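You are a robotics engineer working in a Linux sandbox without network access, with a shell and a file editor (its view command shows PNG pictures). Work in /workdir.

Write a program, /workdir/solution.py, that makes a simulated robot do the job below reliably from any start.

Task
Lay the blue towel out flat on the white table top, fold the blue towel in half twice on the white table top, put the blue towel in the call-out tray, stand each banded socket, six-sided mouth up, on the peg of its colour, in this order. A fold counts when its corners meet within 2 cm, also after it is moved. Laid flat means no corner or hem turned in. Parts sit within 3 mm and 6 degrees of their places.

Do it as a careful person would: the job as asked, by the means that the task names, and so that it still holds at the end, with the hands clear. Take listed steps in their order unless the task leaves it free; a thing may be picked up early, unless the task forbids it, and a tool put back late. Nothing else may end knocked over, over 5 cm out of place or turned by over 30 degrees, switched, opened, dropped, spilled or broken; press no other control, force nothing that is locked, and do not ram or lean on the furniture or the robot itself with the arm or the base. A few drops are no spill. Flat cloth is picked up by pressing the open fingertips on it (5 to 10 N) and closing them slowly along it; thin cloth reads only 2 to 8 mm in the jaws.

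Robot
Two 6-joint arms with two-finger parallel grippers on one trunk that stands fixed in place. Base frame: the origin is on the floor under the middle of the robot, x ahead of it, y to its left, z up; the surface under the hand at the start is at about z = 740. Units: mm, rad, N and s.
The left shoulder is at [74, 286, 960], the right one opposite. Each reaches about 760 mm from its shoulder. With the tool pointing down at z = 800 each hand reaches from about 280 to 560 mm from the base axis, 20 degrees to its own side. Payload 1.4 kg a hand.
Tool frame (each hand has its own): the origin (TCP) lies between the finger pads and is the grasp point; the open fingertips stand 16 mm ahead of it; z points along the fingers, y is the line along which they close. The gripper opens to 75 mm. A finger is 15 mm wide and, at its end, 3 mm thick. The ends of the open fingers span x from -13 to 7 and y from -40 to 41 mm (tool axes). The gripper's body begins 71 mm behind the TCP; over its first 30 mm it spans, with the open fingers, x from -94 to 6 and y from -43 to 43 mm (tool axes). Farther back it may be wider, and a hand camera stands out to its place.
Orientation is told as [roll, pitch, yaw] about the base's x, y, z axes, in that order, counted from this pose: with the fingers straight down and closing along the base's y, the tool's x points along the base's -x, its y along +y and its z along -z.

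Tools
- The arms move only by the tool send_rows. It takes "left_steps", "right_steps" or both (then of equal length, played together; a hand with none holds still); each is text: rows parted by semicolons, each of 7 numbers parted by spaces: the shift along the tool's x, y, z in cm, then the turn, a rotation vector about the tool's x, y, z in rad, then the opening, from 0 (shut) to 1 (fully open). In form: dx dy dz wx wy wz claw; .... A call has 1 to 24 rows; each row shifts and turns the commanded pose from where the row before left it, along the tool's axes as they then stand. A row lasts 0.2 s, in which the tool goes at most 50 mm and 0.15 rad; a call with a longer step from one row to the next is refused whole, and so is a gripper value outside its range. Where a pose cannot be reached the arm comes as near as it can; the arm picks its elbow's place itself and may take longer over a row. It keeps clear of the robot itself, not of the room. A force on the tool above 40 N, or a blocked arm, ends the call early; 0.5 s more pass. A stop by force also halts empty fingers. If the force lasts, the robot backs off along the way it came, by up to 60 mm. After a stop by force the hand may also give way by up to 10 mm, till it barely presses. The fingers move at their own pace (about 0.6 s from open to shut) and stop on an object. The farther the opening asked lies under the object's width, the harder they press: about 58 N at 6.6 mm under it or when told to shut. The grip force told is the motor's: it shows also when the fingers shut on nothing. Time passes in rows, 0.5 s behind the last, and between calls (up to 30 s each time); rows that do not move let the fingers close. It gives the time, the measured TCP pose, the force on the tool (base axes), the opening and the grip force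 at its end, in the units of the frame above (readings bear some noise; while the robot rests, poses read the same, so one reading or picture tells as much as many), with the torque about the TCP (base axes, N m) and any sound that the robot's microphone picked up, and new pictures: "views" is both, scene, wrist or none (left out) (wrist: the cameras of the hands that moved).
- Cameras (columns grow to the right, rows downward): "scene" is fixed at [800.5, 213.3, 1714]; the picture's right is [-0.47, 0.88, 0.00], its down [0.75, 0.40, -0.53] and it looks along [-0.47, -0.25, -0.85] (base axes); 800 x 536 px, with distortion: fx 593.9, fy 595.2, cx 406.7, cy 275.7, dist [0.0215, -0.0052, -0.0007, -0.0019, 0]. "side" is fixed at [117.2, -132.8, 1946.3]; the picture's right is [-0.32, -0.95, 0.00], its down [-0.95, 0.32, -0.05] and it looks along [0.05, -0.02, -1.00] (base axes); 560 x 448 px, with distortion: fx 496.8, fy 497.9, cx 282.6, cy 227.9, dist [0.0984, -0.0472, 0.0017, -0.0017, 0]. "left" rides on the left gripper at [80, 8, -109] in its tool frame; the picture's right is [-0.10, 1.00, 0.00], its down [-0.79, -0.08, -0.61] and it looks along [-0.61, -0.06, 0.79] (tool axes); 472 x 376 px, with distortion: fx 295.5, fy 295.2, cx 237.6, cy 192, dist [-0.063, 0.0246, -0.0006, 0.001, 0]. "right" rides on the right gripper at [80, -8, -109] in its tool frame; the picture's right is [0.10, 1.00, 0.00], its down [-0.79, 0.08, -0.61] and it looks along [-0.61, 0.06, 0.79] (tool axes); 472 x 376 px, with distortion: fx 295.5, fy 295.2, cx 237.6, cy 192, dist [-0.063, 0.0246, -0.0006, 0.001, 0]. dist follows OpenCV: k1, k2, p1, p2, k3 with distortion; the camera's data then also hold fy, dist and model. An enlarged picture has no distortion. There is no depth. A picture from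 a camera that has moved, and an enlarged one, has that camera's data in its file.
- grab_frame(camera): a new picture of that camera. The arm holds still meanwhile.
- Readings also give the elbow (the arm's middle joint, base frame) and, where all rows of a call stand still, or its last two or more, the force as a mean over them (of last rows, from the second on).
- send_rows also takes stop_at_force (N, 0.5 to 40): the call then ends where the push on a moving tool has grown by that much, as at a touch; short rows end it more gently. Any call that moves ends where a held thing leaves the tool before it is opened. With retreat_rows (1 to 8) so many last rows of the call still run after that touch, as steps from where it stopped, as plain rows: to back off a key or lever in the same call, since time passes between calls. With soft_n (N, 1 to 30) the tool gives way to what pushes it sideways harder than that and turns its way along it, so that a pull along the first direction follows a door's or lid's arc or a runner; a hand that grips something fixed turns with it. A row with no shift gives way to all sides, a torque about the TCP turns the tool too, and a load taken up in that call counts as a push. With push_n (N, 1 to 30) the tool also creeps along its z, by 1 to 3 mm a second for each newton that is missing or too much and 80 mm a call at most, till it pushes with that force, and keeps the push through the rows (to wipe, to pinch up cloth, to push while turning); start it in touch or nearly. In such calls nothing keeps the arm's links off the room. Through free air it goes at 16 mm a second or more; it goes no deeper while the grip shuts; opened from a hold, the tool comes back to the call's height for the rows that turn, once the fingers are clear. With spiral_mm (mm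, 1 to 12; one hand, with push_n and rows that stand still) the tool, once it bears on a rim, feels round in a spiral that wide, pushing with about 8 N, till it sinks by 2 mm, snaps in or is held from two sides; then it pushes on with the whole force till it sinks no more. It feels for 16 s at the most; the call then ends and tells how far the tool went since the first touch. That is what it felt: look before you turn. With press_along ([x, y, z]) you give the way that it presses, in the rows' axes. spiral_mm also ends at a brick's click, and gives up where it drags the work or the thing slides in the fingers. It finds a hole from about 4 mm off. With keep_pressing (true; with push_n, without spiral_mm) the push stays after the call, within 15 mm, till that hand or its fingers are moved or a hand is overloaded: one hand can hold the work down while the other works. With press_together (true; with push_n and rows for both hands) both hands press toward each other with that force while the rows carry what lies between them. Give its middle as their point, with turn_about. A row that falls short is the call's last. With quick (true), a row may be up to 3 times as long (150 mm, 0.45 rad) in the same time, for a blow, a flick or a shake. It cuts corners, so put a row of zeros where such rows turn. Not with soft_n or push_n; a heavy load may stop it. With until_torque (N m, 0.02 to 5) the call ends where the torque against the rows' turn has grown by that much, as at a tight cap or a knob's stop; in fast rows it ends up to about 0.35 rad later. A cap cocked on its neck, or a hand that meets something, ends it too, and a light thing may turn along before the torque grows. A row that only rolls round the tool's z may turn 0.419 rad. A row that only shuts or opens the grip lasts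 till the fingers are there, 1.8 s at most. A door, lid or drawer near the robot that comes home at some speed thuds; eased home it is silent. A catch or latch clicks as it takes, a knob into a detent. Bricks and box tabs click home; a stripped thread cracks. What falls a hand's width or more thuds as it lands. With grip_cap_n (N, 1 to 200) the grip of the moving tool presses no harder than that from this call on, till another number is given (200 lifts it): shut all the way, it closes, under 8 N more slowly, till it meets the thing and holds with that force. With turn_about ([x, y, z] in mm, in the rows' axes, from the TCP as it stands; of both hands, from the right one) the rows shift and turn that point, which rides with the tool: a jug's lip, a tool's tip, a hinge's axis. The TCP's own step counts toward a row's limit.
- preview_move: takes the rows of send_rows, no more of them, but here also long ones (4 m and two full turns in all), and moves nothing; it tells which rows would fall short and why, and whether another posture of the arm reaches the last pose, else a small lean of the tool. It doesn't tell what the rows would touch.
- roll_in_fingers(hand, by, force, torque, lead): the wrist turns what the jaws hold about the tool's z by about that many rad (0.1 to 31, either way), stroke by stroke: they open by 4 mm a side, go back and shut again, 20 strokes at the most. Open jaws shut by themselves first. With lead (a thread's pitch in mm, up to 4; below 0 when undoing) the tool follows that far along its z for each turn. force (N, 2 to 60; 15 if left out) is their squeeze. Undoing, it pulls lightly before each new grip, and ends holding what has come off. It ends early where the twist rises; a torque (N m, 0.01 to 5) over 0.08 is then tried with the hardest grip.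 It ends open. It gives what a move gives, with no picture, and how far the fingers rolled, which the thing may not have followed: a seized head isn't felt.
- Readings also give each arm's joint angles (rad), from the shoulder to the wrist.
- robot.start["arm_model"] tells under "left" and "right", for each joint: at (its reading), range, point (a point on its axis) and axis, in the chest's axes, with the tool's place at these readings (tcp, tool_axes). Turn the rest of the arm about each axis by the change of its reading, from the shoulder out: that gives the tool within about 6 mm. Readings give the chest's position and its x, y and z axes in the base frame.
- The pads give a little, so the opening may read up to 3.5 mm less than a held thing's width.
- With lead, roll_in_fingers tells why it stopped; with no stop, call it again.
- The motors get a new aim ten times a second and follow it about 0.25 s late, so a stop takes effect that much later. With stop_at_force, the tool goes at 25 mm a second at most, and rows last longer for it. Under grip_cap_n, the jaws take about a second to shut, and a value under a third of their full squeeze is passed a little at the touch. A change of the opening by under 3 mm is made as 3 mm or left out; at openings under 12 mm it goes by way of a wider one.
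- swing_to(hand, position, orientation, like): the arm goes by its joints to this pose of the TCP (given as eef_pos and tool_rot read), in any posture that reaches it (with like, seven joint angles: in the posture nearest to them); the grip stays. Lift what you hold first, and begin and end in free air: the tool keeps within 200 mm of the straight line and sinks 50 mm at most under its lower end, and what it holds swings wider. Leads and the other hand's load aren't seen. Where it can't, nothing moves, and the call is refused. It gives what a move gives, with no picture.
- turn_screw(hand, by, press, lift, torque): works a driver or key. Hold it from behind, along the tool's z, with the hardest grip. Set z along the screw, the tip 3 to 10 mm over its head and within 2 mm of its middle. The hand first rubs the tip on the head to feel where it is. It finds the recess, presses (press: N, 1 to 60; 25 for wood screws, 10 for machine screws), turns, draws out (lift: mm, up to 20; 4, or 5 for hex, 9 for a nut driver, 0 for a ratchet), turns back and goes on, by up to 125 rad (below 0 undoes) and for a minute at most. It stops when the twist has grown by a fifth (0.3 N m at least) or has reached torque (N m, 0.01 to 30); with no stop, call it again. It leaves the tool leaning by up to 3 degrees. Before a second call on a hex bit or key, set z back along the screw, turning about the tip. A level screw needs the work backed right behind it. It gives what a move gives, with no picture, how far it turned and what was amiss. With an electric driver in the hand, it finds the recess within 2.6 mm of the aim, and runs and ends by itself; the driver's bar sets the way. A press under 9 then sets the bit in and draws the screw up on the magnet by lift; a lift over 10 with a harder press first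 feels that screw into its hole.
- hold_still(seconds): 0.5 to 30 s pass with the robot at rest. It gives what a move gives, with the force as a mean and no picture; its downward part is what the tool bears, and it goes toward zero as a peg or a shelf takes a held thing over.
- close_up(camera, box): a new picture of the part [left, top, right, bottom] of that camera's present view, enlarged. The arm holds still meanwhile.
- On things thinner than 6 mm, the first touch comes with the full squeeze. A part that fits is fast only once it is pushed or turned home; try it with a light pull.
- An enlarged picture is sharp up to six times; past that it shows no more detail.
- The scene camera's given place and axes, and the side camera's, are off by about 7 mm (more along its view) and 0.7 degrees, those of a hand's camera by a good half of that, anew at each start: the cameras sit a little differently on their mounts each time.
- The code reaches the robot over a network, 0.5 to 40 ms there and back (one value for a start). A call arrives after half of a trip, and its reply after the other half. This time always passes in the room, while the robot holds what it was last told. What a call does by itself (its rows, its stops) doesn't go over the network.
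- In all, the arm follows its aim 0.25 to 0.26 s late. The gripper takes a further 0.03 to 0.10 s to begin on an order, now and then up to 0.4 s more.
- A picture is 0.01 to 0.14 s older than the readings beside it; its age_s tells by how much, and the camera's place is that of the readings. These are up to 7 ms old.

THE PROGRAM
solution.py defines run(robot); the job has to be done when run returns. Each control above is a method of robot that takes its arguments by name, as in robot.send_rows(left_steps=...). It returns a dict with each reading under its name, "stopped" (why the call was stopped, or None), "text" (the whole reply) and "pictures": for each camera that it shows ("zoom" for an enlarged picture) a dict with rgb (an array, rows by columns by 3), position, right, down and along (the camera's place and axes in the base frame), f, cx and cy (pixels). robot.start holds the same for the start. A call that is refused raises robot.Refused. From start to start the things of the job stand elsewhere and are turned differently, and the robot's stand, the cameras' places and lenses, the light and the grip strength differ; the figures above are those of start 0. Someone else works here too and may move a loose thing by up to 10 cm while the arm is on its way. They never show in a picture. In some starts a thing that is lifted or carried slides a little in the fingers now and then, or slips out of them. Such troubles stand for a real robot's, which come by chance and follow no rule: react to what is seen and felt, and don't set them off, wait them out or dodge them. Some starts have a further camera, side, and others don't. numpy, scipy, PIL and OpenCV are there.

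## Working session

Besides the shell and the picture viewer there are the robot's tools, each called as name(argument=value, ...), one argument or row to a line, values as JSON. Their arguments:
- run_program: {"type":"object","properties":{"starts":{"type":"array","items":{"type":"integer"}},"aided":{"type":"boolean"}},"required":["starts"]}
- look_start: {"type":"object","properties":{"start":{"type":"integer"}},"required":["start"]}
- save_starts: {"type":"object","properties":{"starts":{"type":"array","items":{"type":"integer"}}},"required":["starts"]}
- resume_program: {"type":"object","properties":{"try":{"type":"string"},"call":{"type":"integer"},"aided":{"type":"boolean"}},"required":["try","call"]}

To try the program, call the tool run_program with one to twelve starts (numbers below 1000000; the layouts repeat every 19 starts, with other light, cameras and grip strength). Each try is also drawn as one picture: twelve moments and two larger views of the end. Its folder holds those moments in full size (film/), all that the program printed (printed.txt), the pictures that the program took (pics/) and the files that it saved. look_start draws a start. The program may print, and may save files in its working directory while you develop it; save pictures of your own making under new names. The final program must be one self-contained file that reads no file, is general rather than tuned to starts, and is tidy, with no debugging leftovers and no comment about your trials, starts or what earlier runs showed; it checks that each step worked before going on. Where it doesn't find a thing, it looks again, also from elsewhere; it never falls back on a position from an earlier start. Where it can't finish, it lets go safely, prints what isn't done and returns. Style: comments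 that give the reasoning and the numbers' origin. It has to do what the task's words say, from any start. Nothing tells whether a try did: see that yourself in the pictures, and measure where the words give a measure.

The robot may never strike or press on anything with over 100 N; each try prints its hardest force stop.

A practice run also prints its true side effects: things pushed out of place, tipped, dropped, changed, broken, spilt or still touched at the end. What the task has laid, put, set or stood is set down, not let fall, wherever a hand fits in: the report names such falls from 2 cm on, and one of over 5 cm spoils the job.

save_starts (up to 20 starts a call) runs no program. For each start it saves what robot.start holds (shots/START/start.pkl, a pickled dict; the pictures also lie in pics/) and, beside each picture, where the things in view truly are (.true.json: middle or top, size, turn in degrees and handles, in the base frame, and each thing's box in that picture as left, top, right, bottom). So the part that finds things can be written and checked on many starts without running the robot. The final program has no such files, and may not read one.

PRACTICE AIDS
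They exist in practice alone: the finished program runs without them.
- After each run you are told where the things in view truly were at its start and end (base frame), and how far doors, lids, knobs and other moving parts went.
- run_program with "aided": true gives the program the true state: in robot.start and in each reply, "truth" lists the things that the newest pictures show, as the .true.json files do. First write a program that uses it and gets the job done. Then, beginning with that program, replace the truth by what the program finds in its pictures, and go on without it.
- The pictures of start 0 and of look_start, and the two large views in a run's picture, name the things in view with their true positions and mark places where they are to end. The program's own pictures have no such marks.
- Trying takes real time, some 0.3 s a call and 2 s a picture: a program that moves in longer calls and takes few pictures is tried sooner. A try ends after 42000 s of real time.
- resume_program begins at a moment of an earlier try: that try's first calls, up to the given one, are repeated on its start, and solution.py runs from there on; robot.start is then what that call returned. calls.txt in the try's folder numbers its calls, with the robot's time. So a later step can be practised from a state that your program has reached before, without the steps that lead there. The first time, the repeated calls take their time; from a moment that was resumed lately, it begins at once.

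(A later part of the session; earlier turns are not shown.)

```bash
cd /workdir; cat src/60_towel.py src/62_lay.py
```

```text
# ----------------------------------------------------------------------------------------------
# Taking hold of the towel and letting it go
# ----------------------------------------------------------------------------------------------

PINCH_OPENING = 48.0  # the towel is stiff: between fingers much closer than 40 mm it does not buckle up
PINCH_FORCE = 7.0     # the task asks for 5 to 10 N
WIPE_FORCE = 2.5      # enough to draw the whole towel along
INSET = 9.0           # of the fingertips from the outline
HELD = INSET + 1.5 + PINCH_OPENING  # from the hem to where the cloth leaves the inner finger
SET_DOWN = 8.0        # height of the fingers' ends over the cloth's bed when they let go
SLOW = 60.0           # mm/s near things: the arm stops 0.25 s late, and at this pace stays well under 100 N
ARM_GAP = 60.0
LONGEST_HANG = 500.0  # held this high near a corner, the towel clears the tray and the sockets


class Cloth:
    def __init__(self, shop):
        self.shop, self.rig, self.lane = shop, shop.rig, shop.lane
        self.middle = shop.lane.place(TOWEL_SHORT / 2, 100)

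    def survey(self, park=True):
        """The towel's outlines in the fixed cameras, the one seen most from above first."""
        rig, shop = self.rig, self.shop
        if park:
            rig.park()
        for half in (340, 520):
            square = [self.middle + (x, y, 0) for x in (-half, half) for y in (-half, half)]
            views = [rig.look_at(name, square) for name in rig.fixed]
            outlines = [o for o in (Outline(view, self.middle, half + 100, shop.rail.covers) for view in views) if o.found]
            whole = [o for o in outlines if self.in_full_view(o)]
            if whole or not park:
                break
        outlines = sorted(whole or outlines, key=lambda o: -unit(o.view.p - o.middle)[2])
        if not outlines:
            raise GiveUp('the towel was not found')
        self.middle = outlines[0].middle
        return outlines

    def in_full_view(self, outline):
        arms = np.vstack([self.rig.body(hand, *self.rig.pose(hand)) for hand in HANDS])
        view, rim = outline.view, outline.rim[::10]
        sights = (rim - view.p) / np.linalg.norm(rim - view.p, axis=1, keepdims=True)
        return view.shows(rim, 3).all() and np.linalg.norm(np.cross(sights[:, None], arms - view.p), axis=-1).min() > 40

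    def holds(self, hand):
        return self.rig.jaws[hand] == 0 and self.rig.opening(hand) > 0.7  # empty jaws read 0, cloth 1.3 mm or more

    def plan_pinch(self, outline, hand, corner, yaw):
        """Cost, spot and tool axes of the best pinch at a corner, or None if it is out of reach.

        The ridge should run along `yaw`, where the cloth will be pulled taut; it then leaves no pleat.
        """
        rig, best = self.rig, None
        for turn in (0, 0.25, -0.25, 0.5, -0.5, 0.8, -0.8, 1.2, -1.2, 1.57):
            for flip in (0, np.pi):
                cost = 40 * abs(turn) + 8 * flip
                spot = outline.pinch_spot(corner, aim(yaw + turn), PINCH_OPENING, INSET, self.shop.free_for_fingers)
                if spot is None or (best and cost + dist(spot, corner) >= best[0]):
                    continue
                lean = rig.least_lean(hand, [spot, spot + 40 * UP], yaw + turn + flip)
                if lean is None:
                    continue
                R = aim(yaw + turn + flip, lean)
                cost += dist(spot, corner) + 25 * abs(lean)
                if (best is None or cost < best[0]) and min(rig.arm_gap({hand: (spot + up * UP, R)}) for up in (0, 65, 130)) > ARM_GAP:
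                    best = cost, spot, R
        return best

    def hover(self, hand, spot, R, height):
        """Brings the open hand over a spot. Returns its camera's view, or None if it did not get there."""
        rig = self.rig
        rig.jaws[hand] = FULL_OPENING
        over = rig.within_reach(hand, at_height(spot, TABLE_Z) + height * R[:, 2] / R[2, 2], R)
        rig.move({hand: rig.way_to(hand, *over)}, speed=240, rest=1)
        return rig.look(hand) if rig.reached(hand, over[0]) else None

    def aim_at_corner(self, hand, corner, spot, R, opening, inset):
        """The hand's own camera settles the last millimetres. None if the towel no longer lies as it was seen."""
        view = self.hover(hand, spot, R, 65)
        near = view and Outline(view, spot, 130, self.shop.rail.covers, least_area=1200)
        exact = near.pinch_spot(corner, R, opening, inset, self.shop.free_for_fingers) if near and near.found else None
        if exact is None or dist(exact, spot) > max(30, 0.65 * opening):
            return None
        return self.rig.within_reach(hand, at_height(exact, self.shop.bed(exact)), R, margin=0.02)

    def pinch_corners(self, grips):
        """Takes the cloth at corners: {hand: (corner, spot, axes)}. Where layers lie on each other, it takes a wider and firmer pinch."""
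        for opening, inset, force in ((PINCH_OPENING, INSET, PINCH_FORCE), (56.0, 14.0, 10.0), (72.0, 12.0, 15.0)):
            poses = {}
            for hand in [hand for hand in grips if not self.holds(hand)]:
                poses[hand] = self.aim_at_corner(hand, *grips[hand], opening, inset)
                if poses[hand] is None:
                    return False
            if not poses or self.close_on(poses, opening, force):
                return True
        return False

    def aim_at(self, outline, poses, height):
        """Corrects poses on the flat or folded towel by the hands' cameras, which see its hems from `height`.
        None if the towel no longer lies as it was seen."""
        exact = {}
        for hand, (spot, R) in poses.items():
            view = self.hover(hand, spot, R, height / R[2, 2] ** 2)  # a leaning camera sees the table only far ahead
            spot = view and outline.as_seen(spot, view, lambda points: self.rig.clear_of_fingers(hand, view, points))
            if spot is None:
                return None
            exact[hand] = at_height(spot, TABLE_Z), R
        return exact

    def pressing(self, hands, force):
        down = unit(sum(self.rig.axes(hand).T @ -UP for hand in hands))
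        return dict(push_n=force, press_along=down.tolist())

    def slide_jaws(self, hands, opening, force, motion=lambda a, b: np.zeros(6)):
        """Opens or shuts fingertips that press on the cloth, 6 mm a row. `motion` gives the hand's shift
        and turn in the base's axes while the opening goes from a to b."""
        rig = self.rig
        rig.jaws.update({hand: opening for hand in hands})
        for _ in range(5):  # a ridge that buckles between the fingers can pass for a loss and end the call
            now = max(rig.opening(hand) for hand in hands)
            openings = np.r_[np.linspace(now, opening, int(abs(opening - now) / 6) + 2), [opening] * 3]
            rows = {hand: [] for hand in hands}
            for hand in hands:
                R = rig.axes(hand)
                for a, b in zip(openings, openings[1:]):
                    shift, turn = np.split(motion(a, b), 2)
                    rows[hand].append(np.r_[R.T @ shift / 10, R.T @ turn, a / FULL_OPENING])  # the arm lags the jaws by a row
                    R = rot(turn) @ R
            if LOST not in (rig.send(rows, **self.pressing(hands, force)) or ''):
                break

    def touch_down(self, poses, opening, force, thick=2.0):
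        rig, hands = self.rig, list(poses)
        rig.jaws.update({hand: opening for hand in hands})
        for height, speed in ((45, 150), (thick + 12, SLOW), (thick + 5, SLOW)):  # each step makes good what the last one fell short of
            goals = {hand: [(spot + height * UP, R)] for hand, (spot, R) in poses.items()}
            if rig.move(goals, speed=speed) or not all(rig.reached(hand, goals[hand][0][0]) for hand in hands):
                return False
        for hand in hands:
            rig.set_jaws(hand, [opening] * 8, **self.pressing([hand], force))
        return True

    def close_on(self, poses, opening=PINCH_OPENING, force=PINCH_FORCE, thick=2.0, **motion):
        if not self.touch_down(poses, opening, force, thick):
            return False
        rig = self.rig
        self.slide_jaws(list(poses), 0, force, **motion)
        return self.carry({hand: [(at_height(rig.tip(hand), spot[2] + 25 + thick), rig.axes(hand) if motion else R)]
                           for hand, (spot, R) in poses.items()}, speed=100)

    def carry(self, paths, **options):
        """Moves hands that hold cloth. Tells whether they got there and all still hold it."""
        for attempt in range(6):
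            stopped = self.rig.move(paths, **options)
            if not (stopped and (LOST in stopped or stopped == FELL_SHORT and attempt < 2) and all(map(self.holds, paths))):
                break
            # A ridge that settles in the jaws can pass for a loss and end the call; go on from there.
            passed = min(np.linalg.norm([pose[0] - self.rig.tip(hand) for pose in path], axis=1).argmin() for hand, path in paths.items())
            paths = {hand: path[passed:] for hand, path in paths.items()}
        return not stopped and all(map(self.holds, paths))

    def let_go(self, hands, along=np.zeros(3), opening=PINCH_OPENING):
        """Opens the fingers. Moving by half the opening meanwhile keeps the trailing finger at rest;
        a tilted hand also rises, or its lower finger would sink onto the cloth and drag it."""
        rig = self.rig
        rig.jaws.update({hand: opening for hand in hands})
        rig.move({hand: [(rig.tip(hand) + (along + abs(rig.axes(hand)[2, 1]) * UP) * opening / 2, rig.axes(hand))] for hand in hands}, speed=SLOW, rest=2)
        rig.shift(hands, UP * 50, speed=120)

    def back_off(self, hand):
        """Opens the fingers and draws them out of the cloth the way they point."""
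        self.rig.set_jaws(hand, [30] * 2)
        self.rig.shift(hand, -90 * self.rig.axes(hand)[:, 2], speed=120)

    def wipe(self, steps):
        """Both hands press lightly on the near corners and draw them toward the robot and apart.

        A step is (toward, apart, opening). Pressing harder, the fingertips would stick to the table.
        """
        rig, lane = self.rig, self.lane
        rig.jaws.update({hand: steps[-1][2] for hand in HANDS})
        rig.send({hand: [np.r_[rig.axes(hand).T @ (way * apart * lane.side - near * lane.out) / 10, 0, 0, 0, gap / FULL_OPENING]
                         for near, apart, gap in steps] for hand, way in zip(HANDS, (-1, 1))}, **self.pressing(HANDS, WIPE_FORCE))
        rig.move({hand: [(rig.tip(hand) + by, rig.axes(hand)) for by in (20 * UP, 60 * UP + 20 * lane.out)] for hand in HANDS}, speed=120)

    def put_down(self):
        """Draws whatever is still held onto the lane in a line, so that nothing falls and no heap forms."""
        rig, lane = self.rig, self.lane
        if all(map(self.holds, HANDS)) and np.linalg.norm(rig.tip('left') - rig.tip('right')) < 220:  # too close to move side by side
            self.back_off('left')
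        hands = [hand for hand in HANDS if self.holds(hand)]
        rig.park([hand for hand in HANDS if hand not in hands])
        for _ in range(2 if hands else 0):
            paths = {}
            for hand in hands:
                tip, way = rig.tip(hand), []
                if tip[2] > TABLE_Z + 60 or lane.gap(tip) > 30:
                    side = np.clip((tip - lane.origin) @ lane.side, 15, TOWEL_LONG)
                    first, last = (side, side) if len(hands) == 2 else (60, 400) if hand == 'right' else (120, 15)
                    high = np.clip(tip[2] - TABLE_Z, 220 if lane.gap(tip) < 30 else LONGEST_HANG, LONGEST_HANG)
                    way = [at_height(tip, TABLE_Z + high), lane.place(240, first, high), lane.place(240, first, min(high, 380))]
                    tip = lane.place(60, last)
                paths[hand] = rig.carry_poses(hand, way + [at_height(tip, CLOTH_Z + 2 * SET_DOWN)], yaw_of(rig.axes(hand)))
            if self.carry(paths, speed=150) or all(rig.tip(hand)[2] < TABLE_Z + 60 for hand in hands if self.holds(hand)):
                break
        if hands:
            self.let_go(hands)
            self.middle = lane.place(TOWEL_SHORT / 2, TOWEL_LONG / 2)

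    def hem_poses(self, span, way, left_way=None):
        """Poses that lead the hem between the hands along (out, up) over the lane; the left end may lag."""
        rig, lane, inset = self.rig, self.lane, 15.0
        line = rig.tip('right') - rig.tip('left')
        turn = wrap(heading(lane.side) - heading(line)) if dist(line, [0, 0]) > 150 else 0.0
        left_way = left_way or way
        sides = np.sqrt(span ** 2 - (np.subtract(way, left_way) ** 2).sum(1))
        return {'left': rig.carry_poses('left', [lane.place(out, inset, up) for out, up in left_way], heading(lane.side)),
                'right': rig.carry_poses('right', [lane.place(out, inset + side, up) for (out, up), side in zip(way, sides)],
                                         yaw_of(rig.axes('right')) + turn)}


# ----------------------------------------------------------------------------------------------
# Laying the towel out flat
# ----------------------------------------------------------------------------------------------

BITE = 18.0      # how far over its tip a hanging corner is taken
TIP_Z = 1030.0   # just over the shoulders, where level fingers reach freely
HANG_Z = 1500.0  # from here the longest hang ends at TIP_Z
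GRIP_INSET = 19.0  # from a side hem to the middle of the pinch
LONGEST_HEM_SPAN = TOWEL_LONG - 4  # hands that stand farther apart hold a diagonal
CURLED, TURNED_IN = 8.0, 12.5  # by how much a corner falls short of the hems' crossing; the least that folds over is 15 mm
DROP = TOWEL_SHORT - HELD  # how far the towel hangs under a pinched long hem


class Laying(Cloth):
    """Hangs the towel from a long hem and draws it onto the table, till it lies flat.

    What hung lowest comes to lie cleanly. So the towel is first drawn outward, which leaves
    clean corners on the near side, and then by those toward the robot.
    """

    def __init__(self, shop):
        super().__init__(shop)
        self.known_corner = None
        self.random = np.random.default_rng(0)  # varies the choice of corner, so that a failure is not repeated

    def lay_out(self, anew):
        """Returns the flat towel's outline. With `anew`, it is not left as it lies even if that is flat."""
        lane, tries, last, area = self.lane, 0, None, 0.0
        while not self.shop.out_of_time():
            outlines = self.survey()
            outline, gain = outlines[0], outlines[0].area / TOWEL_AREA - area
            area += gain
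            box, short_by, blunt = self.flaws(outline)
            log('flat? short by %s area %.3f blunt %s skew %.0f' % (fmt(short_by), area, fmt(blunt), (box[2] + box[3] - box[0] - box[1]) @ unit(box[1] + box[2] - box[0] - box[3]) / 2))
            if not anew and self.is_flat(outline, TURNED_IN if last == 'pressed' else CURLED):
< truncated lines 259-278 >
...last, sharp)
                span = self.pinch_corners({hand: (end, *grip[1:]) for hand, end, grip in zip(HANDS, ends, grips)}) \
                    and self.hang(DROP + 70, taut=abs(dist(*ends) - TOWEL_LONG) < 8)
                whole_hem = span and abs(span + 2 * GRIP_INSET - TOWEL_LONG) < 25
                tries += 0.5 if whole_hem else 1
                last = 'inward' if whole_hem and (last == 'outward' or last == 'wiped' and sharp and far_good) else 'outward'
            else:
                tries, last = 0, 'outward'
                span = self.take_any_corner(outlines) and self.take_lowest_corner() and self.take_long_hem()
            log('LAY', last, span)
            if not (span and (self.lay_inward(span) if last == 'inward' else self.lay_outward(span))):
                last = None
                self.put_down()
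        raise GiveUp('the towel would not lie flat')

    def flaws(self, outline):
        """The corners from the near left on, how short the sides are and how blunt the corners.
        A hem turned in makes a side short, a corner turned in leaves it blunt."""
        box = outline.rectangle(self.lane.side)
        return box, np.tile([TOWEL_LONG, TOWEL_SHORT], 2) - dist(box, np.roll(box, -1, 0)), dist(box[:, None], outline.rim).min(1)

    def is_flat(self, outline, bluntest=TURNED_IN):
        _, short_by, blunt = self.flaws(outline)
        return outline.area > 0.975 * TOWEL_AREA and np.abs(short_by).max() < 10 and blunt.max() < bluntest

    def press_corner(self, outline, corner, inward):
        """A corner that was creased stands up. The shut fingers find the cloth's height, skim out over the corner and press it down."""
        rig, first, last = self.rig, corner + 40 * inward, corner + 6 * inward
        choices = [(abs(lean) + abs(turn) / 2, hand, aim(yaw, lean)) for hand in HANDS for turn in (0, 0.5, -0.5, 1.0, -1.0)
                   for yaw in heading(inward) + turn + np.array([-0.5, 0.5]) * np.pi
                   for lean in [rig.least_lean(hand, [first, last, first + 100 * UP], yaw)] if lean is not None]
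        if not (choices and self.shop.free_for_fingers(np.array([first, last])).all()):
            return
        _, hand, R = min(choices, key=lambda choice: choice[0])
        exact = self.aim_at(outline, {hand: (first, R)}, 100)
        if exact and self.touch_down(exact, 0.0, WIPE_FORCE):
            tip = rig.tip(hand) + 6 * UP
            rig.move({hand: [(tip, R), (tip + last - first, R)]}, speed=SLOW)
            rig.set_jaws(hand, [0] * 10, **self.pressing([hand], PINCH_FORCE))
            rig.shift(hand, 50 * UP, speed=120)
        log('pressed corner', hand, fmt(corner))
        rig.park([hand])

    def smooth_near_hem(self, outline, ends):
        """Wipes out what the pinches have left of their ridges. Near the chest, the fingers tilt to stay clear of it."""
        rig, lane, poses = self.rig, self.lane, {}
        room = np.clip(min(self.shop.edge.depth(ends).min() - 10, ((ends - lane.origin) @ lane.out).min() + 12), 0, 35)
        for hand, end in zip(HANDS, ends):
            spot = outline.pinch_spot(end, aim(heading(lane.side)), 0, INSET, self.shop.free_for_fingers)
            if spot is None:
                return
            axes = [trailing(aim(heading(lane.side), lean), lane.out, tilt) for lean in np.arange(0, 0.85, 0.1) for tilt in (0, 0.2, 0.4, 0.6)]
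            R = next((R for R in axes if all(rig.room(hand, spot - step * lane.out, R) > 0.06 for step in (0, room))), None)
            poses[hand] = None if R is None else self.aim_at_corner(hand, end, spot, R, 0, INSET - 2)
            if poses[hand] is None:
                return
        if self.touch_down(poses, 0.0, WIPE_FORCE):
            self.wipe([(room / 8, 2.5, 0)] * 8)

    def likely_corners(self, outlines):
        """The first outline's corners. One that lies on the table is in the same place in all views."""
        corners = outlines[0].corners()
        for other in outlines[1:]:
            seconds = other.corners()
            for corner in corners:
                same = [c.trust for c in seconds if dist(c.point, corner.point) < 12]
                corner.trust = (corner.trust + max(same, default=0.0)) / 2
        return corners

    def take_any_corner(self, outlines):
        """The right hand pinches what looks most like a corner; the nearer it is, the longer the towel hangs.

        What it cannot reach, the left hand takes, so as to put it down in the lane.
        """
        outline, corners = outlines[0], self.likely_corners(outlines)
        for hand in ('right', 'left'):
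            choices = []
            for corner in corners:
                grip = self.plan_pinch(outline, hand, corner.point, heading(corner.point - outline.middle) + np.pi / 2)
                if grip:
                    known = self.known_corner is not None and dist(corner.point, self.known_corner) < 45
                    worth = corner.trust + known + dist(corner.point, outline.middle) / 300 - grip[0] / 200 + self.random.uniform(0, 0.2)
                    choices.append((worth, corner.point, *grip[1:]))
            if choices:
                self.known_corner = None
                return self.pinch_corners({hand: max(choices, key=lambda choice: choice[0])[1:]}) and hand == 'right'
        return False

    def hanging_place(self):
        """A spot over the lane that is far enough from both shoulders for level fingers."""
        spots = np.array([self.lane.place(out, side) for out in range(100, 300, 20) for side in range(0, 400, 20)])
        cost = (np.abs(dist(spots, SHOULDER['left']) - 590) + 2 * np.maximum(320 - dist(spots, SHOULDER['right']), 0)
                + 2 * np.maximum(dist(spots, SHOULDER['right']) - 400, 0) + np.maximum(150 - self.shop.gap(spots), 0))
        return spots[cost.argmin()]

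    def take_lowest_corner(self):
        """Wherever the towel hangs from, its lowest point is a corner. The left hand takes that in the air."""
        rig, place = self.rig, self.hanging_place()
        yaw = heading(place - SHOULDER['right'])
        clear = 200 if self.lane.gap(rig.tip('right')) < 30 else LONGEST_HANG
        if not self.carry({'right': [rig.within_reach('right', at_height(rig.tip('right'), TABLE_Z + clear), rig.axes('right')),
                                     (at_height(place, max(1200, TABLE_Z + clear)), aim(yaw, 1.1)), (at_height(place, HANG_Z), aim(yaw, 1.95))]}, speed=200):
            return False
        yaw = heading(place - SHOULDER['left'])
        lowest = at_height(place, TIP_Z)
        for _ in range(4):
            rig.jaws['left'] = FULL_OPENING
            held, views = rig.tip('right'), []
            for turn, back in ((0, 220), (-0.6, 190), (0.5, 190), (0, 90)):
                lean = 1.5 if back > 100 else 1.6 + max(lowest[2] - 1020, 0) / 550
                R = aim(yaw + (-0.1 if turn > 0 else turn), lean)  # facing it from the right, the wrist would meet the post
                rig.move({'left': rig.way_to('left', lowest - back * aim(yaw + turn, lean)[:, 2], R)}, speed=240, rest=1)
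                views.append(rig.look('left'))
                if turn >= 0:
                    lowest = lowest_point(views, held, lambda view, points: rig.clear_of_fingers('left', view, points))
                if not self.holds('right'):
                    return False
                too_high = 200 if lowest is None else min(lowest[2] - TIP_Z, 200)
                if too_high > 90 and held[2] > HANG_Z - 30:  # a short hang is lowered to the left hand
                    self.carry({'right': [(held - too_high * UP, rig.axes('right'))]}, speed=150)
                    lowest = at_height(place, TIP_Z)
                    break
                if lowest is None:
                    return False
            else:
                log('lowest', fmt(lowest)); true_corners()
                rig.go('left', lowest + BITE * UP + 26 * R[:, 2], R, speed=100, rest=1)
                rig.set_jaws('left', [50, 25, 0, 0, 0])
                if self.holds('left'):
                    return True
                rig.jaws['left'] = FULL_OPENING
                rig.shift('left', -130 * R[:, 2])
        return False

    def take_long_hem(self):
        """The left hand keeps its corner while the right one moves to the other end of its long hem.

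        Held by a diagonal, the towel lies down as two triangles. The long hem must be the upper
        one's, since what lies on a hem stays draped over it when it is lifted; laying the towel
        outward instead puts the other triangle on top. Returns the hands' span.
        """
        rig, lane = self.rig, self.lane
        span = self.hang(DROP + 100)
        for _ in range(3):
            # Under a diagonal the side corners hang 170 to 250 mm deep.
            if not (span and self.carry(self.hem_poses(span, [(lane.depth, 290), (lane.depth, 255), (lane.depth - 150, 170), (60, 30), (40, 20)]), speed=130)):
                return None
            self.middle = lane.place(TOWEL_SHORT / 2, span / 2)
            outline, corner = self.free_hem_end(rig.tip('right'), 0.8)
            if corner is None and outline.area > 0.65 * TOWEL_AREA:  # it was the hem already
                return self.hang(DROP + 130)
            if corner is None and span > 330:
                if not (self.carry(self.hem_poses(span, [(60, 200), (15, 290)]), speed=170)
                        and self.carry(self.hem_poses(span, [(15, 255), (170, 165), (300, 30), (320, 20)],
                                                      [(15, 255), (110, 190), (150, 110), (150, 100)]), speed=130)):
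                    return None
                released = rig.tip('right')
                self.let_go(['right'])
                rig.park(['right'])
                outline, corner = self.free_hem_end(released, 0.5)
            else:
                self.let_go(['right'])
            grip = corner is not None and self.plan_pinch(outline, 'right', corner, heading(corner - rig.tip('left')))
            if not (grip and self.pinch_corners({'right': (corner, *grip[1:])})):
                break
            span = self.hang(DROP + 130)
            if not span or span < LONGEST_HEM_SPAN:
                return span
        else:
            return None
        # The kept corner is a true one. Hung from that next time, the towel comes down by a diagonal.
        if self.carry({'left': rig.carry_poses('left', [lane.place(70, 0, 2 * SET_DOWN)], heading(lane.side))}, speed=100):
            self.known_corner = rig.tip('left')
            self.let_go(['left'])
        return None

    def free_hem_end(self, other, evidence):
        """An outline and a corner in it, away from the `other` one, from which a long hem runs uncovered to the left hand."""
        held = self.rig.tip('left')
        outlines = self.survey(park=False)
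        choices = [(outline.hem_evidence(corner.point, held), corner.trust, outline, corner.point)
                   for outline in outlines for corner in outline.corners()
                   if 0.75 < np.linalg.norm(corner.point - held) / TOWEL_LONG < 1.03 and dist(corner.point, other) > 150]
        log('hem ends', ' '.join('%s %.2f %.2f' % (fmt(c[3]), c[0], c[1]) for c in choices))
        choices = [choice for choice in choices if choice[0] > evidence]
        return max(choices, key=lambda choice: choice[0] + choice[1] / 2)[2:] if choices else (outlines[0], None)

    def hang(self, up, taut=False):
        """Lifts the towel between the hands and pulls it taut. Returns their span, or None if it slipped."""
        rig = self.rig
        span = np.linalg.norm(rig.tip('right') - rig.tip('left')) - (0 if taut else 10)
        ends = self.hem_poses(span, [(150, up)])
        rise = max(TABLE_Z + 190 - min(rig.tip(hand)[2] for hand in HANDS), 0)
        if not self.carry({hand: [rig.within_reach(hand, rig.tip(hand) + rise * UP, rig.axes(hand))] + ends[hand] for hand in HANDS}, speed=170):
            return None
        if not all(rig.reached(hand, ends[hand][0][0]) for hand in HANDS) and not self.carry(ends):
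            return None
        span = span if taut else self.stretch()
        log('span', span); rig.look('scene'); true_corners()
        return span

    def stretch(self):
        """The right hand creeps away till the cloth is taut. The push is told beyond the joints'
        friction, which would set off a stop by force at once."""
        rig, span = self.rig, 0.0
        while all(map(self.holds, HANDS)):
            line = rig.tip('right') - rig.tip('left')
            if np.linalg.norm(line) < span + 12 or np.linalg.norm(line) > TOWEL_DIAGONAL:
                return np.linalg.norm(line) - 12  # this much the pull has stretched it
            span = np.linalg.norm(line)
            rig.set_jaws('right', [0] * 12, push_n=4.0, press_along=(rig.axes('right').T @ unit(line)).tolist())
        return None

    def lay_outward(self, span):
        """The lower hem meets the table on a gentle slope, which turns it backward wherever it hangs
        between 170 and 260 mm deep. How the held hem lands does not matter."""
        last = min(self.lane.depth - 40, 290)
        if not self.carry(self.hem_poses(span, [(10, 310), (10, 265), (145, 170), (last, 75), (last - 40, 20)]), speed=130):
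            return False
        self.let_go(HANDS)
        self.middle = self.lane.place(TOWEL_SHORT / 2, span / 2)
        return True

    def lay_inward(self, span):
        """Draws the towel toward the robot. The hem hangs over the pinch's ridge like a flap; sinking
        a little backward at the end turns it forward, under the leading fingertips."""
        first = self.lane.depth
        last = max(first - 290, 90)  # the near hem ends 90 mm nearer than this
        touch = first - last - 190  # the rest of the way lays the hanging length down
        way = [(first, DROP + 40), (first, DROP + 18), (first - touch, DROP - 30), (last + 40, 62), (last, 50)]
        if not self.carry(self.hem_poses(span, way), speed=130):
            return False
        down = self.hem_poses(span, [(last + 15, SET_DOWN)])
        for hand, [(tip, R)] in down.items():  # the leading fingertip goes a little lower, so that it surely draws the hem
            lean = self.rig.least_lean(hand, [tip, tip - 70 * self.lane.out], yaw_of(R))
            down[hand] = [(tip, R if lean is None else trailing(aim(yaw_of(R), lean), -self.lane.out, 0.07))]
        if not self.carry(down, speed=SLOW):
            return False
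        # The fingertips press on the cloth and open, the trailing ones at rest; then they wipe the ridge flat.
        opening = PINCH_OPENING + 8
        self.rig.set_jaws(HANDS, [0] * 8, **self.pressing(HANDS, WIPE_FORCE + 0.5))
        self.wipe([(opening / 16, 0, opening * k / 8) for k in range(1, 9)] + [(5, 1.5, opening)] * 8)
        self.middle = self.lane.place(TOWEL_SHORT / 2, span / 2)
        return True
```

```bash
cd /workdir; cat src/10_geometry.py src/30_rig.py src/80_job.py
```

```text
from contextlib import suppress
from itertools import islice, product

import cv2
import numpy as np
from scipy import ndimage
from scipy.optimize import least_squares, linear_sum_assignment
from scipy.spatial.transform import Rotation

HANDS = ('left', 'right')
UP = np.array([0.0, 0.0, 1.0])
TABLE_Z = 740.0  # given in the task


# ----------------------------------------------------------------------------------------------
# Geometry and the arms' kinematics
# ----------------------------------------------------------------------------------------------

def rot(v):
    """Rotation matrix of a rotation vector."""
    return cv2.Rodrigues(np.asarray(v, float))[0]


def rotvec(R):
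    return Rotation.from_matrix(R).as_rotvec()


def unit(v):
    v = np.asarray(v, float)
    return v / max(np.linalg.norm(v), 1e-9)


def dist(a, b):
    """Distance on the table, heights left aside."""
    return np.hypot(*np.moveaxis(np.asarray(a, float)[..., :2] - np.asarray(b, float)[..., :2], -1, 0))


def at_height(p, z):
    p = np.asarray(p, float)
    return np.concatenate([p[..., :2], np.broadcast_to(np.asarray(z, float)[..., None], p.shape[:-1] + (1,))], -1)


def heading(v):
    return np.arctan2(v[1], v[0])


def toward(angle):
    return np.array([np.cos(angle), np.sin(angle), 0.0])


def wrap(angle):
    return (angle + np.pi) % (2 * np.pi) - np.pi


FINGERS_DOWN = np.diag([-1.0, 1.0, -1.0])


def aim(yaw, lean=0.0):
    """Tool axes with the fingers leaning from straight down toward `yaw`; the jaws close level."""
    return rot([0, 0, yaw]) @ rot([0, -lean, 0]) @ FINGERS_DOWN


def trailing(R, forward, angle):
    """Tool axes tilted so that the fingers point back against the way that the hand goes."""
    return rot(np.cross(UP, forward) * angle) @ R


# Link lengths and joint ranges as robot.start["arm_model"] gives them. The joints are taken as
# base turn, shoulder, elbow, wrist pitch, wrist yaw and roll.
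SHOULDER = {'left': np.array([60.0, 300.0, 960.0]), 'right': np.array([60.0, -300.0, 960.0])}
SHOULDER_OUT, UPPER_ARM, FOREARM, FOREARM_BEND, WRIST = 20.0, 264.0, 252.24, 0.2402, 74.0
WRIST_TO_TCP = np.array([43.6, 0.0, 166.5])
# The elbow is kept 0.25 rad from straight, which costs 4 mm of reach: a stretched arm cannot tell forces.
JOINT_LOW = np.array([-2.58, -1.535, FOREARM_BEND + 0.25, -1.535, -1.535, -2.059])
JOINT_HIGH = np.array([2.58, 2.059, 3.054, 1.535, 1.535, 2.059])


def chain(hand, q):
    """Places of shoulder, elbow, wrist pitch, wrist yaw and TCP, and the tool's axes."""
    R = rot([0, 0, q[0]])
    points = [SHOULDER[hand] + R[:, 0] * SHOULDER_OUT]
    for length, pitch in ((UPPER_ARM, q[1]), (FOREARM, q[1] + q[2] - FOREARM_BEND), (WRIST, q[1] + q[2] + q[3])):
        points.append(points[-1] + length * (np.sin(pitch) * R[:, 0] + np.cos(pitch) * UP))
    R = R @ rot([0, q[1] + q[2] + q[3], 0]) @ rot([-q[4], 0, 0]) @ rot([0, 0, q[5]])
    return np.array(points + [points[-1] + R @ WRIST_TO_TCP]), R


def joints_for(hand, p, R):
    """Closed-form inverse of chain(), elbow up. Out of reach, the elbow comes out past its stop."""
    w = p - R @ WRIST_TO_TCP - SHOULDER[hand]
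    turn = heading(w)
    out, side, z = toward(turn), toward(turn + np.pi / 2), R[:, 2]
    pitch = np.arctan2(z @ out, z[2]) % (2 * np.pi)
    r, h = w @ out - SHOULDER_OUT - WRIST * np.sin(pitch), w[2] - WRIST * np.cos(pitch)
    c = (r * r + h * h - UPPER_ARM ** 2 - FOREARM ** 2) / (2 * UPPER_ARM * FOREARM)
    bend = np.arccos(max(c, -1.0)) if c <= 1 else 1 - c
    shoulder = np.arctan2(r, h) - np.arctan2(FOREARM * np.sin(bend), UPPER_ARM + FOREARM * np.cos(bend))
    x0 = out * np.cos(pitch) - UP * np.sin(pitch)
    return np.array([turn, shoulder, bend + FOREARM_BEND, pitch - shoulder - bend - FOREARM_BEND,
                     np.arcsin(np.clip(z @ side, -1, 1)), np.arctan2(R[:, 0] @ np.cross(z, x0), R[:, 0] @ x0)])


class Arm:
    """Converts between what the motors read and where the hand truly is.

    The task says that the two differ by millimetres and 2 to 6 degrees. That is modelled by a zero
    error of each joint, sag of the three pitch joints in step with the hand's lever about them,
    a shift of the whole arm and an error of the camera's mount. `error` holds these 18 numbers.
    """
    SPREAD = np.r_[0.02, 0.02, 0.02, 0.05, 0.05, 0.05,  # joint zeros, rad
                   0.02, 0.02, 0.02,                    # sag, rad per metre of lever
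                   2.0, 2.0, 2.0,                       # shift, mm
                   3.0, 3.0, 4.0, 0.006, 0.006, 0.006]  # mount: "a good half" of 7 mm and 0.7 degrees
    USUAL = np.r_[np.zeros(6), 0.02, 0.02, 0.02, np.zeros(9)]

    def __init__(self, hand, start):
        self.hand = hand
        self.error = self.USUAL.copy()
        p, R = self.read(start)
        view = View(start['pictures'][hand])
        self.mount = R.T @ (view.p - p), R.T @ view.R

    def read(self, reply):
        return (np.array(reply[self.hand + '_eef_pos'], float),
                Rotation.from_euler('xyz', reply[self.hand + '_tool_rot']).as_matrix() @ FINGERS_DOWN)

    def joint_error(self, q, error):
        points, _ = chain(self.hand, q)
        levers = (points[4] - points[:3]) @ toward(q[0]) / 1000
        return error[:6] + np.r_[0, error[6:9] * levers, 0, 0]

    def true_pose(self, q, error=None):
        error = self.error if error is None else error
        points, R = chain(self.hand, q + self.joint_error(q, error))
        return points[4] + error[9:12], R

    def motor_joints(self, p, R):
        q = joints_for(self.hand, p - self.error[9:12], R)
        return q - self.joint_error(q - self.error[:6], self.error)

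    def room(self, p, R):
        """How far (rad) the nearest joint stays from its stop; below zero the pose is out of reach."""
        q = self.motor_joints(p, R)
        return min((q - JOINT_LOW).min(), (JOINT_HIGH - q).min())

    def camera_in_tool(self, error=None):
        error = self.error if error is None else error
        return self.mount[0] + error[12:15], rot(error[15:18]) @ self.mount[1]

    def camera_pose(self, q, error=None):
        p, R = self.true_pose(q, error)
        place, axes = self.camera_in_tool(error)
        return p + R @ place, R @ axes


# ----------------------------------------------------------------------------------------------
# Moving and looking, in the true frame
# ----------------------------------------------------------------------------------------------

class GiveUp(Exception):
    """The job cannot be carried on; the text says why."""


FULL_OPENING = 75.0
FINGER_END = np.array([-3.0, 0.0, 16.0])  # middle of the fingers' ends in the tool frame (task)
FINGER_APEX = np.array([[6.0, -39.3, 16.0], [6.0, 39.3, 16.0]])  # the open fingers' corners nearest the camera
ROWS_PER_CALL = 24
FELL_SHORT, LOST = 'fell short', 'left the tool'  # how moves end early; the second is the robot's own wording
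ROW_TURN = 0.12  # rad a row, under the 0.15 allowed
CHEST = np.array([[-130.0, -430.0, 800.0], [165.0, 430.0, 860.0]])  # the plate that bears the arms, from pictures
# Points on the gripper's body (task), on the wrist behind it and on the camera's case, in the tool frame.
HAND_HULL = np.array([(x, y, z) for xs, ys, zs in (((-94, -44, 6), (-43, 0, 43), (-71, -101)), ((-85, 0), (-40, 40), (-140, -200)),
                                                   ((66, 97), (-24, 24), (-97, -125))) for x in xs for y in ys for z in zs], float)
OPEN_FINGERS = np.array([(-3, way * y, z) for way in (-1, 1) for y, z in ((41, 16), (46, -10), (50, -35))], float)
FINGER_BASES = np.array([(x, y, -65) for x in (-88, -40, 0) for y in (-38, 38)], float)  # with the jaws shut, from pictures
JAW_SLIDES = np.array([(x, y, z) for x in (-60, 0) for y in (-70, 70) for z in (-60, -100)], float)  # with the jaws open


def chest_gap(points):
    return np.linalg.norm(np.maximum(np.maximum(CHEST[0] - points, points - CHEST[1]), 0), axis=-1)


def yaw_of(R):
    return heading(np.cross(R[:, 1], UP))


def hull(tip, R, points=HAND_HULL):
    return tip + (points - FINGER_END) @ R.T


def pose_between(a, b, share):
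    return a[0] + share * (b[0] - a[0]), a[1] @ rot(share * rotvec(a[1].T @ b[1]))


def row_share(a, b):
    """How much of a row's 50 mm and 0.15 rad a step takes."""
    return max(np.linalg.norm(b[0] - a[0]) / 49, np.linalg.norm(rotvec(a[1].T @ b[1])) / 0.147)


class Rig:
    """The robot with calibrated poses. A hand's pose is (place of the fingers' end, tool axes)."""

    def __init__(self, robot):
        self.robot = robot
        self.reply = robot.start
        self.arms = {hand: Arm(hand, robot.start) for hand in HANDS}
        self.fixed = {name: View(picture) for name, picture in robot.start['pictures'].items() if name not in HANDS}
        self.lenses = {name: View(picture) for name, picture in robot.start['pictures'].items()}
        self.jaws = {hand: FULL_OPENING for hand in HANDS}
        self.ground = lambda points: TABLE_Z  # height of what stands under the points, once that is known
        self.at_rest = True

    def call(self, control, **arguments):
        reply = getattr(self.robot, control)(**arguments)
        if 'left_eef_pos' in reply:
            self.reply = reply
        return reply

    def joints(self, hand):
        return joints_for(hand, *self.arms[hand].read(self.reply))

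    def pose(self, hand):
        p, R = self.arms[hand].true_pose(self.joints(hand))
        return p + R @ FINGER_END, R

    def tip(self, hand):
        return self.pose(hand)[0]

    def axes(self, hand):
        return self.pose(hand)[1]

    def opening(self, hand):
        return self.reply[hand + '_opening']

    def joints_at(self, hand, tip, R):
        return self.arms[hand].motor_joints(tip - R @ FINGER_END, R)

    def room(self, hand, tip, R, opening=FULL_OPENING):
        """How freely the hand takes the pose: rad to a joint's stop, with 100 mm to chest or table counted as 1."""
        joints = self.arms[hand].room(tip - R @ FINGER_END, R)
        if joints < 0:
            return joints
        points = hull(tip, R)
        mast = dist(tip - 257 * R[:, 2], [0, 0]) - 130  # the wrist must stay off the post between the shoulders
        shoulder = min(dist(part[part[:, 2] < 1050], SHOULDER[hand]).min(initial=200) - least  # and the hand off its arm's foot
                       for part, least in ((points, 70), (hull(tip, R, JAW_SLIDES), 97)))
        low = np.vstack([points, hull(tip, R, FINGER_BASES + np.sign(FINGER_BASES) * [0, opening / 2, 0])])
        gap = min(chest_gap(np.vstack([points, hull(tip, R, OPEN_FINGERS)])).min(), (low[:, 2] - self.ground(low)).min(), mast, shoulder)
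        return min(joints, gap / 100)

    def body(self, hand, tip, R):
        """Points all along the arm and round the hand."""
        points, _ = chain(hand, self.joints_at(hand, tip, R))
        return np.vstack([np.linspace(a, b, 5) for a, b in zip(points, points[1:])] + [hull(tip, R)])

    def arm_gap(self, poses):
        """Between the two arms. Under some 45 mm the robot holds them back, and does not tell."""
        left, right = (self.body(hand, *(poses.get(hand) or self.pose(hand))) for hand in HANDS)
        return np.linalg.norm(left[:, None] - right, axis=-1).min()

    def leg(self, hand, begin, end, count):
        """Motor joints along a straight line, or along an even joint move if the line leaves the reach."""
        parts = np.arange(1, count + 1) / count
        line = np.array([self.joints_at(hand, *pose_between(begin, end, share)) for share in parts])
        first = self.joints_at(hand, *begin)
        jumps = np.abs(np.diff(np.vstack([first, line]), axis=0)).max()
        if (line > JOINT_LOW).all() and (line < JOINT_HIGH).all() and jumps < 0.5:
            return line
        return first + parts[:, None] * (np.clip(line[-1], JOINT_LOW + 0.02, JOINT_HIGH - 0.02) - first)

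    def move(self, paths, speed=200.0, rest=0):
        """Leads the hands through their poses together, at `speed` mm a second at most.

        Each move starts from the measured pose, so what the soft joints fell short of before is
        made good. Returns why the move ended early, or None.
        """
        paths = {hand: [self.pose(hand)] + [self.within_reach(hand, *pose, margin=0.0) for pose in path] for hand, path in paths.items()}
        poses = {hand: [self.arms[hand].read(self.reply)] for hand in paths}
        for k in range(1, max(map(len, paths.values()))):
            ends = {hand: (path[min(k - 1, len(path) - 1)], path[min(k, len(path) - 1)]) for hand, path in paths.items()}
            count, over = 1, max(max(np.linalg.norm(b[0] - a[0]) / (0.2 * speed),
                                     np.linalg.norm(rotvec(a[1].T @ b[1])) / ROW_TURN) for a, b in ends.values())
            for _ in range(4):  # where the joints lead, the hand goes farther than the straight line
                count = int(np.clip(np.ceil(count * over), 1, 100))
                legs = {hand: [(points[4], R) for points, R in (chain(hand, q) for q in self.leg(hand, *ends[hand], count))]
                        for hand in paths}
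                over = max(row_share(a, b) for hand in paths for a, b in zip(poses[hand][-1:] + legs[hand], legs[hand]))
                if over <= 1:
                    break
            for step in range(count):
                parts = int(np.ceil(max(row_share(poses[hand][-1], legs[hand][step]) for hand in paths) + 1e-6))
                for hand in paths:
                    poses[hand] += [pose_between(poses[hand][-1], legs[hand][step], (part + 1) / parts) for part in range(parts)]
        rows = {hand: [np.r_[a[1].T @ (b[0] - a[0]) / 10, rotvec(a[1].T @ b[1]), self.jaws[hand] / FULL_OPENING]
                       for a, b in zip(chain_, chain_[1:] + chain_[-1:] * rest)] for hand, chain_ in poses.items()}
        for first in range(0, max(map(len, rows.values())), ROWS_PER_CALL):
            stopped = self.send({hand: part[first:first + ROWS_PER_CALL] for hand, part in rows.items()})
            # A row that falls short ends its call unannounced, and later rows would start from the wrong place.
            off = max(row_share(self.arms[hand].read(self.reply), chain_[:first + ROWS_PER_CALL + 1][-1]) for hand, chain_ in poses.items())
            if stopped or off > 0.7:
                log('FELL SHORT' if not stopped else 'stopped', '%.1f' % off)
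                return stopped or FELL_SHORT
        return None

    def send(self, rows, **options):
        self.at_rest = False
        steps = {hand + '_steps': ';'.join(' '.join('%.5f' % v for v in (*row[:6], np.clip(row[6], 0, 1))) for row in part)
                 for hand, part in rows.items()}
        return self.call('send_rows', **steps, **options)['stopped']

    def go(self, hand, tip, R=None, **options):
        return self.move({hand: [(np.asarray(tip, float), self.axes(hand) if R is None else R)]}, **options)

    def shift(self, hands, by, **options):
        hands = [hands] if isinstance(hands, str) else hands
        return self.move({hand: [(self.tip(hand) + by, self.axes(hand))] for hand in hands}, **options)

    def set_jaws(self, hands, openings, **options):
        """One row for each opening (mm) while the hands stand still."""
        hands = [hands] if isinstance(hands, str) else hands
        self.jaws.update({hand: openings[-1] for hand in hands})
        return self.send({hand: [np.r_[np.zeros(6), o / FULL_OPENING] for o in openings] for hand in hands}, **options)

    def camera_pose(self, name):
        if name in HANDS:
            return self.arms[name].camera_pose(self.joints(name))
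        return self.fixed[name].p, self.fixed[name].R

    def steady(self, name):
        """A picture is older than the readings, so a hand's camera must be at rest for its pose to be known."""
        if name in HANDS and not self.at_rest:
            self.call('hold_still', seconds=0.5)
            self.at_rest = True

    def look(self, name):
        self.steady(name)
        picture = self.call('grab_frame', camera=name)['pictures'][name]
        return View(picture, *self.camera_pose(name))

    def outlook(self, name):
        """The camera's present pose and lens, without taking a picture."""
        return View(self.lenses[name].picture, *self.camera_pose(name))

    def look_at(self, name, points):
        """An enlarged picture that just holds the points, as far as the camera covers them."""
        self.steady(name)
        whole = self.outlook(name)
        uv = np.clip(whole.pixels(points).reshape(-1, 2), 0, whole.size)
        share = np.clip((np.ptp(uv, axis=0) / whole.size).max(), 1 / 6, 1)  # sharp up to six times (task)
        half = share * whole.size / 2
        middle = np.clip((uv.min(0) + uv.max(0)) / 2, half, whole.size - half)
        box = [int(v) for v in np.r_[middle - half, middle + half]]
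        picture = self.call('close_up', camera=name, box=box)['pictures']['zoom']
        return View(picture, *self.camera_pose(name))

    def parked(self, hand):
        """Swung out to its own side, a hand hides nothing of the table from the fixed cameras."""
        yaw = 1.6 if hand == 'left' else -1.6
        return at_height(SHOULDER[hand] + 260 * toward(yaw), 950), aim(yaw)

    def park(self, hands=HANDS):
        """Parks the hands together, one by one if they stop each other, and by their joints if an arm has got stuck."""
        def away(group):
            return [hand for hand in group if np.linalg.norm(self.tip(hand) - self.parked(hand)[0]) > 30]

        for group in [hands] + [[hand] for hand in hands] * 2:
            if away(group):
                self.jaws.update({hand: FULL_OPENING for hand in away(group)})
                self.move({hand: self.way_to(hand, *self.parked(hand)) for hand in away(group)}, speed=240)
        for hand in away(hands):
            if self.tip(hand)[2] > TABLE_Z + 100:  # the swing may sink by 50 mm (task)
                points, R = chain(hand, self.joints_at(hand, *self.parked(hand)))
                with suppress(self.robot.Refused):
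                    self.call('swing_to', hand=hand, position=points[4].tolist(), like=list(self.robot.start[hand + '_joint angles']),
                              orientation=Rotation.from_matrix(R @ FINGERS_DOWN).as_euler('xyz').tolist())
                log('SWUNG', hand, fmt(self.tip(hand)))

    def way_to(self, hand, tip, R, over=TABLE_Z + 130):
        """Poses that rise, travel and sink. The default height clears even the crumpled towel.

        The travel keeps on an arc round the shoulder, as a straight line could cut the chest.
        """
        now, R0 = self.pose(hand)
        way = []
        if now[2] < over - 15:
            way.append(self.within_reach(hand, at_height(now, over), R0))
        a, b = now - SHOULDER[hand], tip - SHOULDER[hand]
        if abs(wrap(heading(b) - heading(a))) > 0.9:
            q = (self.joints_at(hand, *(way[-1] if way else (now, R0)))
                 + self.joints_at(hand, *self.within_reach(hand, at_height(tip, max(over, tip[2])), R))) / 2
            p, middle = self.arms[hand].true_pose(q)
            p = p + middle @ FINGER_END
            way.append(self.within_reach(hand, at_height(p, max(p[2], over)), middle))
        if tip[2] < over - 15:
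            way.append(self.within_reach(hand, at_height(tip, over), R))
        return way + [(tip, R)]

    def within_reach(self, hand, tip, R, margin=0.08):
        """The pose itself, or one with the fingers leaning outward, then raised, then drawn in, as little as needed."""
        outward = unit(at_height(tip - SHOULDER[hand], 0))
        for short in (0, 25, 50, 100):
            for rise in range(0, 100, 12):
                for lean in np.arange(0, 1.5, 0.05):
                    pose = tip + rise * UP - short * outward, rot(np.cross(outward, UP) * lean) @ R
                    if self.room(hand, *pose, self.jaws[hand]) > margin:
                        return pose
        return tip, R

    def reached(self, hand, tip):
        return np.linalg.norm(self.tip(hand) - tip) < 15  # the soft joints rest up to a centimetre off (task)

    def clear_of_fingers(self, hand, view, points):
        """Which points the hand's camera sees past its open fingers."""
        place, axes = self.arms[hand].camera_in_tool()
        sight = (points - view.p) @ view.R @ axes.T
        # Where the sight lines pass the fingers' face that is turned to the camera.
        _, y, z = np.moveaxis(place + sight * ((FINGER_APEX[0, 0] - place[0]) / np.minimum(sight[..., :1], -1e-3)), -1, 0)
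        return view.shows(points) & ((z > 24) | ((np.abs(y) < 32) & (z > -30)))

    def carry_poses(self, hand, points, yaw):
        """Poses through the points with one yaw, as near to the wanted one as the arm allows."""
        best = (np.inf, None)
        for turn in sorted(np.arange(-3.0, 3.1, 0.2), key=abs):
            poses = [self.within_reach(hand, point, aim(yaw + turn)) for point in points]
            miss = max(np.linalg.norm(pose[0] - point) + 1000 * (self.room(hand, *pose) < 0.05) for pose, point in zip(poses, points))
            best = min(best, (miss + 25 * abs(turn), poses), key=lambda choice: choice[0])
            if best[0] <= 25 * abs(turn) + 5:
                break
        return best[1]

    def least_lean(self, hand, points, yaw):
        """The least lean with which level jaws reach all the points, or None."""
        for lean in list(np.arange(0, 0.85, 0.05)) + [-0.1, -0.2, -0.3]:
            if all(self.room(hand, point, aim(yaw, lean)) > 0.06 for point in points):
                return lean
        return None


# ----------------------------------------------------------------------------------------------
# The job
# ----------------------------------------------------------------------------------------------

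TIME_LIMIT = 3000.0


class Shop:
    """What is known of the workplace: the tray, the table's edge, the sockets and the towel's lane."""

    def __init__(self, rig, calibration):
        self.rig, self.rail = rig, calibration.rail
        self.edge = TableEdge(self.rail, [fitted for name, _, fitted, _ in calibration.sightings if name in HANDS]
                              + [self.rail.seen_from(view) for view in rig.fixed.values()])
        self.sockets = {}
        self.lane = None
        self.bay_filling = 0.0
        rig.ground = self.ground

    def gap(self, points, but=None):
        """Distance on the table to the tray or the nearest socket's side."""
        gaps = [self.rail.tray_gap(points)] + [dist(points, place) - 14 for k, place in self.sockets.items() if k != but]
        return np.min(gaps, 0)

    def ground(self, points):
        """Height of what stands near the points."""
        heights = [np.where(self.rail.tray_gap(points) < 25, RAIL_Z + PEG_HEIGHT - 1, TABLE_Z)]
        heights += [np.where(dist(points, place) < 39, place[2] + HALF_LENGTH + 1, TABLE_Z) for place in self.sockets.values()]
        return np.max(heights, 0)

    def out_of_time(self):
        return self.rig.reply['clock'] > TIME_LIMIT

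    def follow_tray(self):
        """Checks in the fixed cameras whether the tray has been moved, and notes its new place if so."""
        rail, fits = self.rail, []
        for name in self.rig.fixed:
            view = self.rig.look_at(name, rail.place([(x, y, 0) for x in (-140, 120) for y in (-260, 260)]))
            score, found = search_rail(view, rail.origin, 120, rail.yaw + np.radians(np.arange(-30, 31, 3)))
            fit, shift, turn = Sight(view, found.origin).fit_rail(found, found.origin, 200)
            log('tray', name, '%.2f %.2f' % (score, fit), fmt(found.origin + shift - rail.origin, 1), '%.3f' % (found.yaw + turn - rail.yaw))
            if score > 0.2 and fit > 0.2:
                fits.append((fit, Rail(*(found.origin + shift)[:2], found.yaw + turn)))
        if fits and all(dist(found.place(PEGS), rail.place(PEGS)).max() > 6 for _, found in fits):
            self.rail = max(fits, key=lambda fit: fit[0])[1]

    def into_bay(self):
        """The bay's long axis, pointing away from the lane."""
        return self.rail.R[:, 1] * np.sign(self.rail.R[:, 1] @ (self.rail.origin - self.lane.place(0, TOWEL_LONG / 2)))

    def free_for_fingers(self, points):
        in_bay = (np.abs(self.rail.local(points) - BAY_CENTRE)[..., :2] < BAY_HALF - 15).all(-1)
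        return in_bay | (self.gap(points) > 20) & (self.edge.depth(points) > 8) & (chest_gap(at_height(points, 800)) > 10)

    def is_open_table(self, points):
        """Within the lane's length and in front of the table's middle, clear of its edge and of the chest."""
        side = (points - self.lane.origin) @ self.lane.side
        return (side < TOWEL_DIAGONAL + 30) & (self.edge.depth(points) > 15) & (self.edge.depth(points) < 620) & (points[..., 0] > CHEST[1, 0] + 5)

    def bed(self, points):
        """Height of what a thing at the points rests on: the table, the rail, or the bay's floor and what is in it."""
        on_rail = self.rail.local(points)[..., 0] < BAY_CENTRE[0] - BAY_HALF[0]
        return np.where(self.rail.tray_gap(points) > 0, TABLE_Z, np.where(on_rail, RAIL_Z, TABLE_Z + 4 + self.bay_filling))


def clear_lane(shop, sockets):
    """Chooses the towel's lane, and moves aside the sockets that the towel would sweep over."""
    sockets.survey(range(9))
    shop.lane = lane = Lane(shop.rail, shop.edge, shop.sockets.values())
    corners = [lane.place(out, side) for out in (0, lane.depth - 30) for side in (0, TOWEL_DIAGONAL)]
    corners.append(shop.rail.place(BAY_CENTRE) - BAY_HALF[1] * shop.into_bay())
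    swept = cv2.convexHull(np.float32(np.vstack([Cloth(shop).survey()[0].rim, corners])[:, :2]))
    sockets.clear(lambda place, margin: -cv2.pointPolygonTest(swept, (float(place[0]), float(place[1])), True) < SOCKET_BERTH + margin)


def let_go_safely(rig):
    """Lowers whatever is still held till it rests, and takes the hands away."""
    for hand in HANDS:
        if rig.jaws[hand] == 0 and rig.opening(hand) > 0.7:
            rig.go(hand, at_height(rig.tip(hand), min(rig.tip(hand)[2], CARRY_Z + HALF_LENGTH)), speed=100)
            rig.set_jaws(hand, [0] * 20, push_n=2.0, press_along=(rig.axes(hand).T @ -UP).tolist())
            rig.set_jaws(hand, [PINCH_OPENING] * 3)
    rig.park()


def run(robot):
    rig = Rig(robot)
    undone = 'the towel is not folded in the tray, and the sockets are not on their pegs'
    try:
        calibration = Calibration(rig)
        calibration.run()
        shop = Shop(rig, calibration)
        sockets = Sockets(shop)
        clear_lane(shop, sockets)
        Towel(shop).fold_into_tray()
        undone, shop.bay_filling = 'not all sockets are on their pegs', 10.0
        missing = sockets.stand_all()
        print('Not done: no socket stands on the peg for ' + ', '.join(missing) if missing else 'The job is done.')
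    except (GiveUp, robot.Refused) as reason:
        print('Not done: %s (%s).' % (undone, reason))
    let_go_safely(rig)
```

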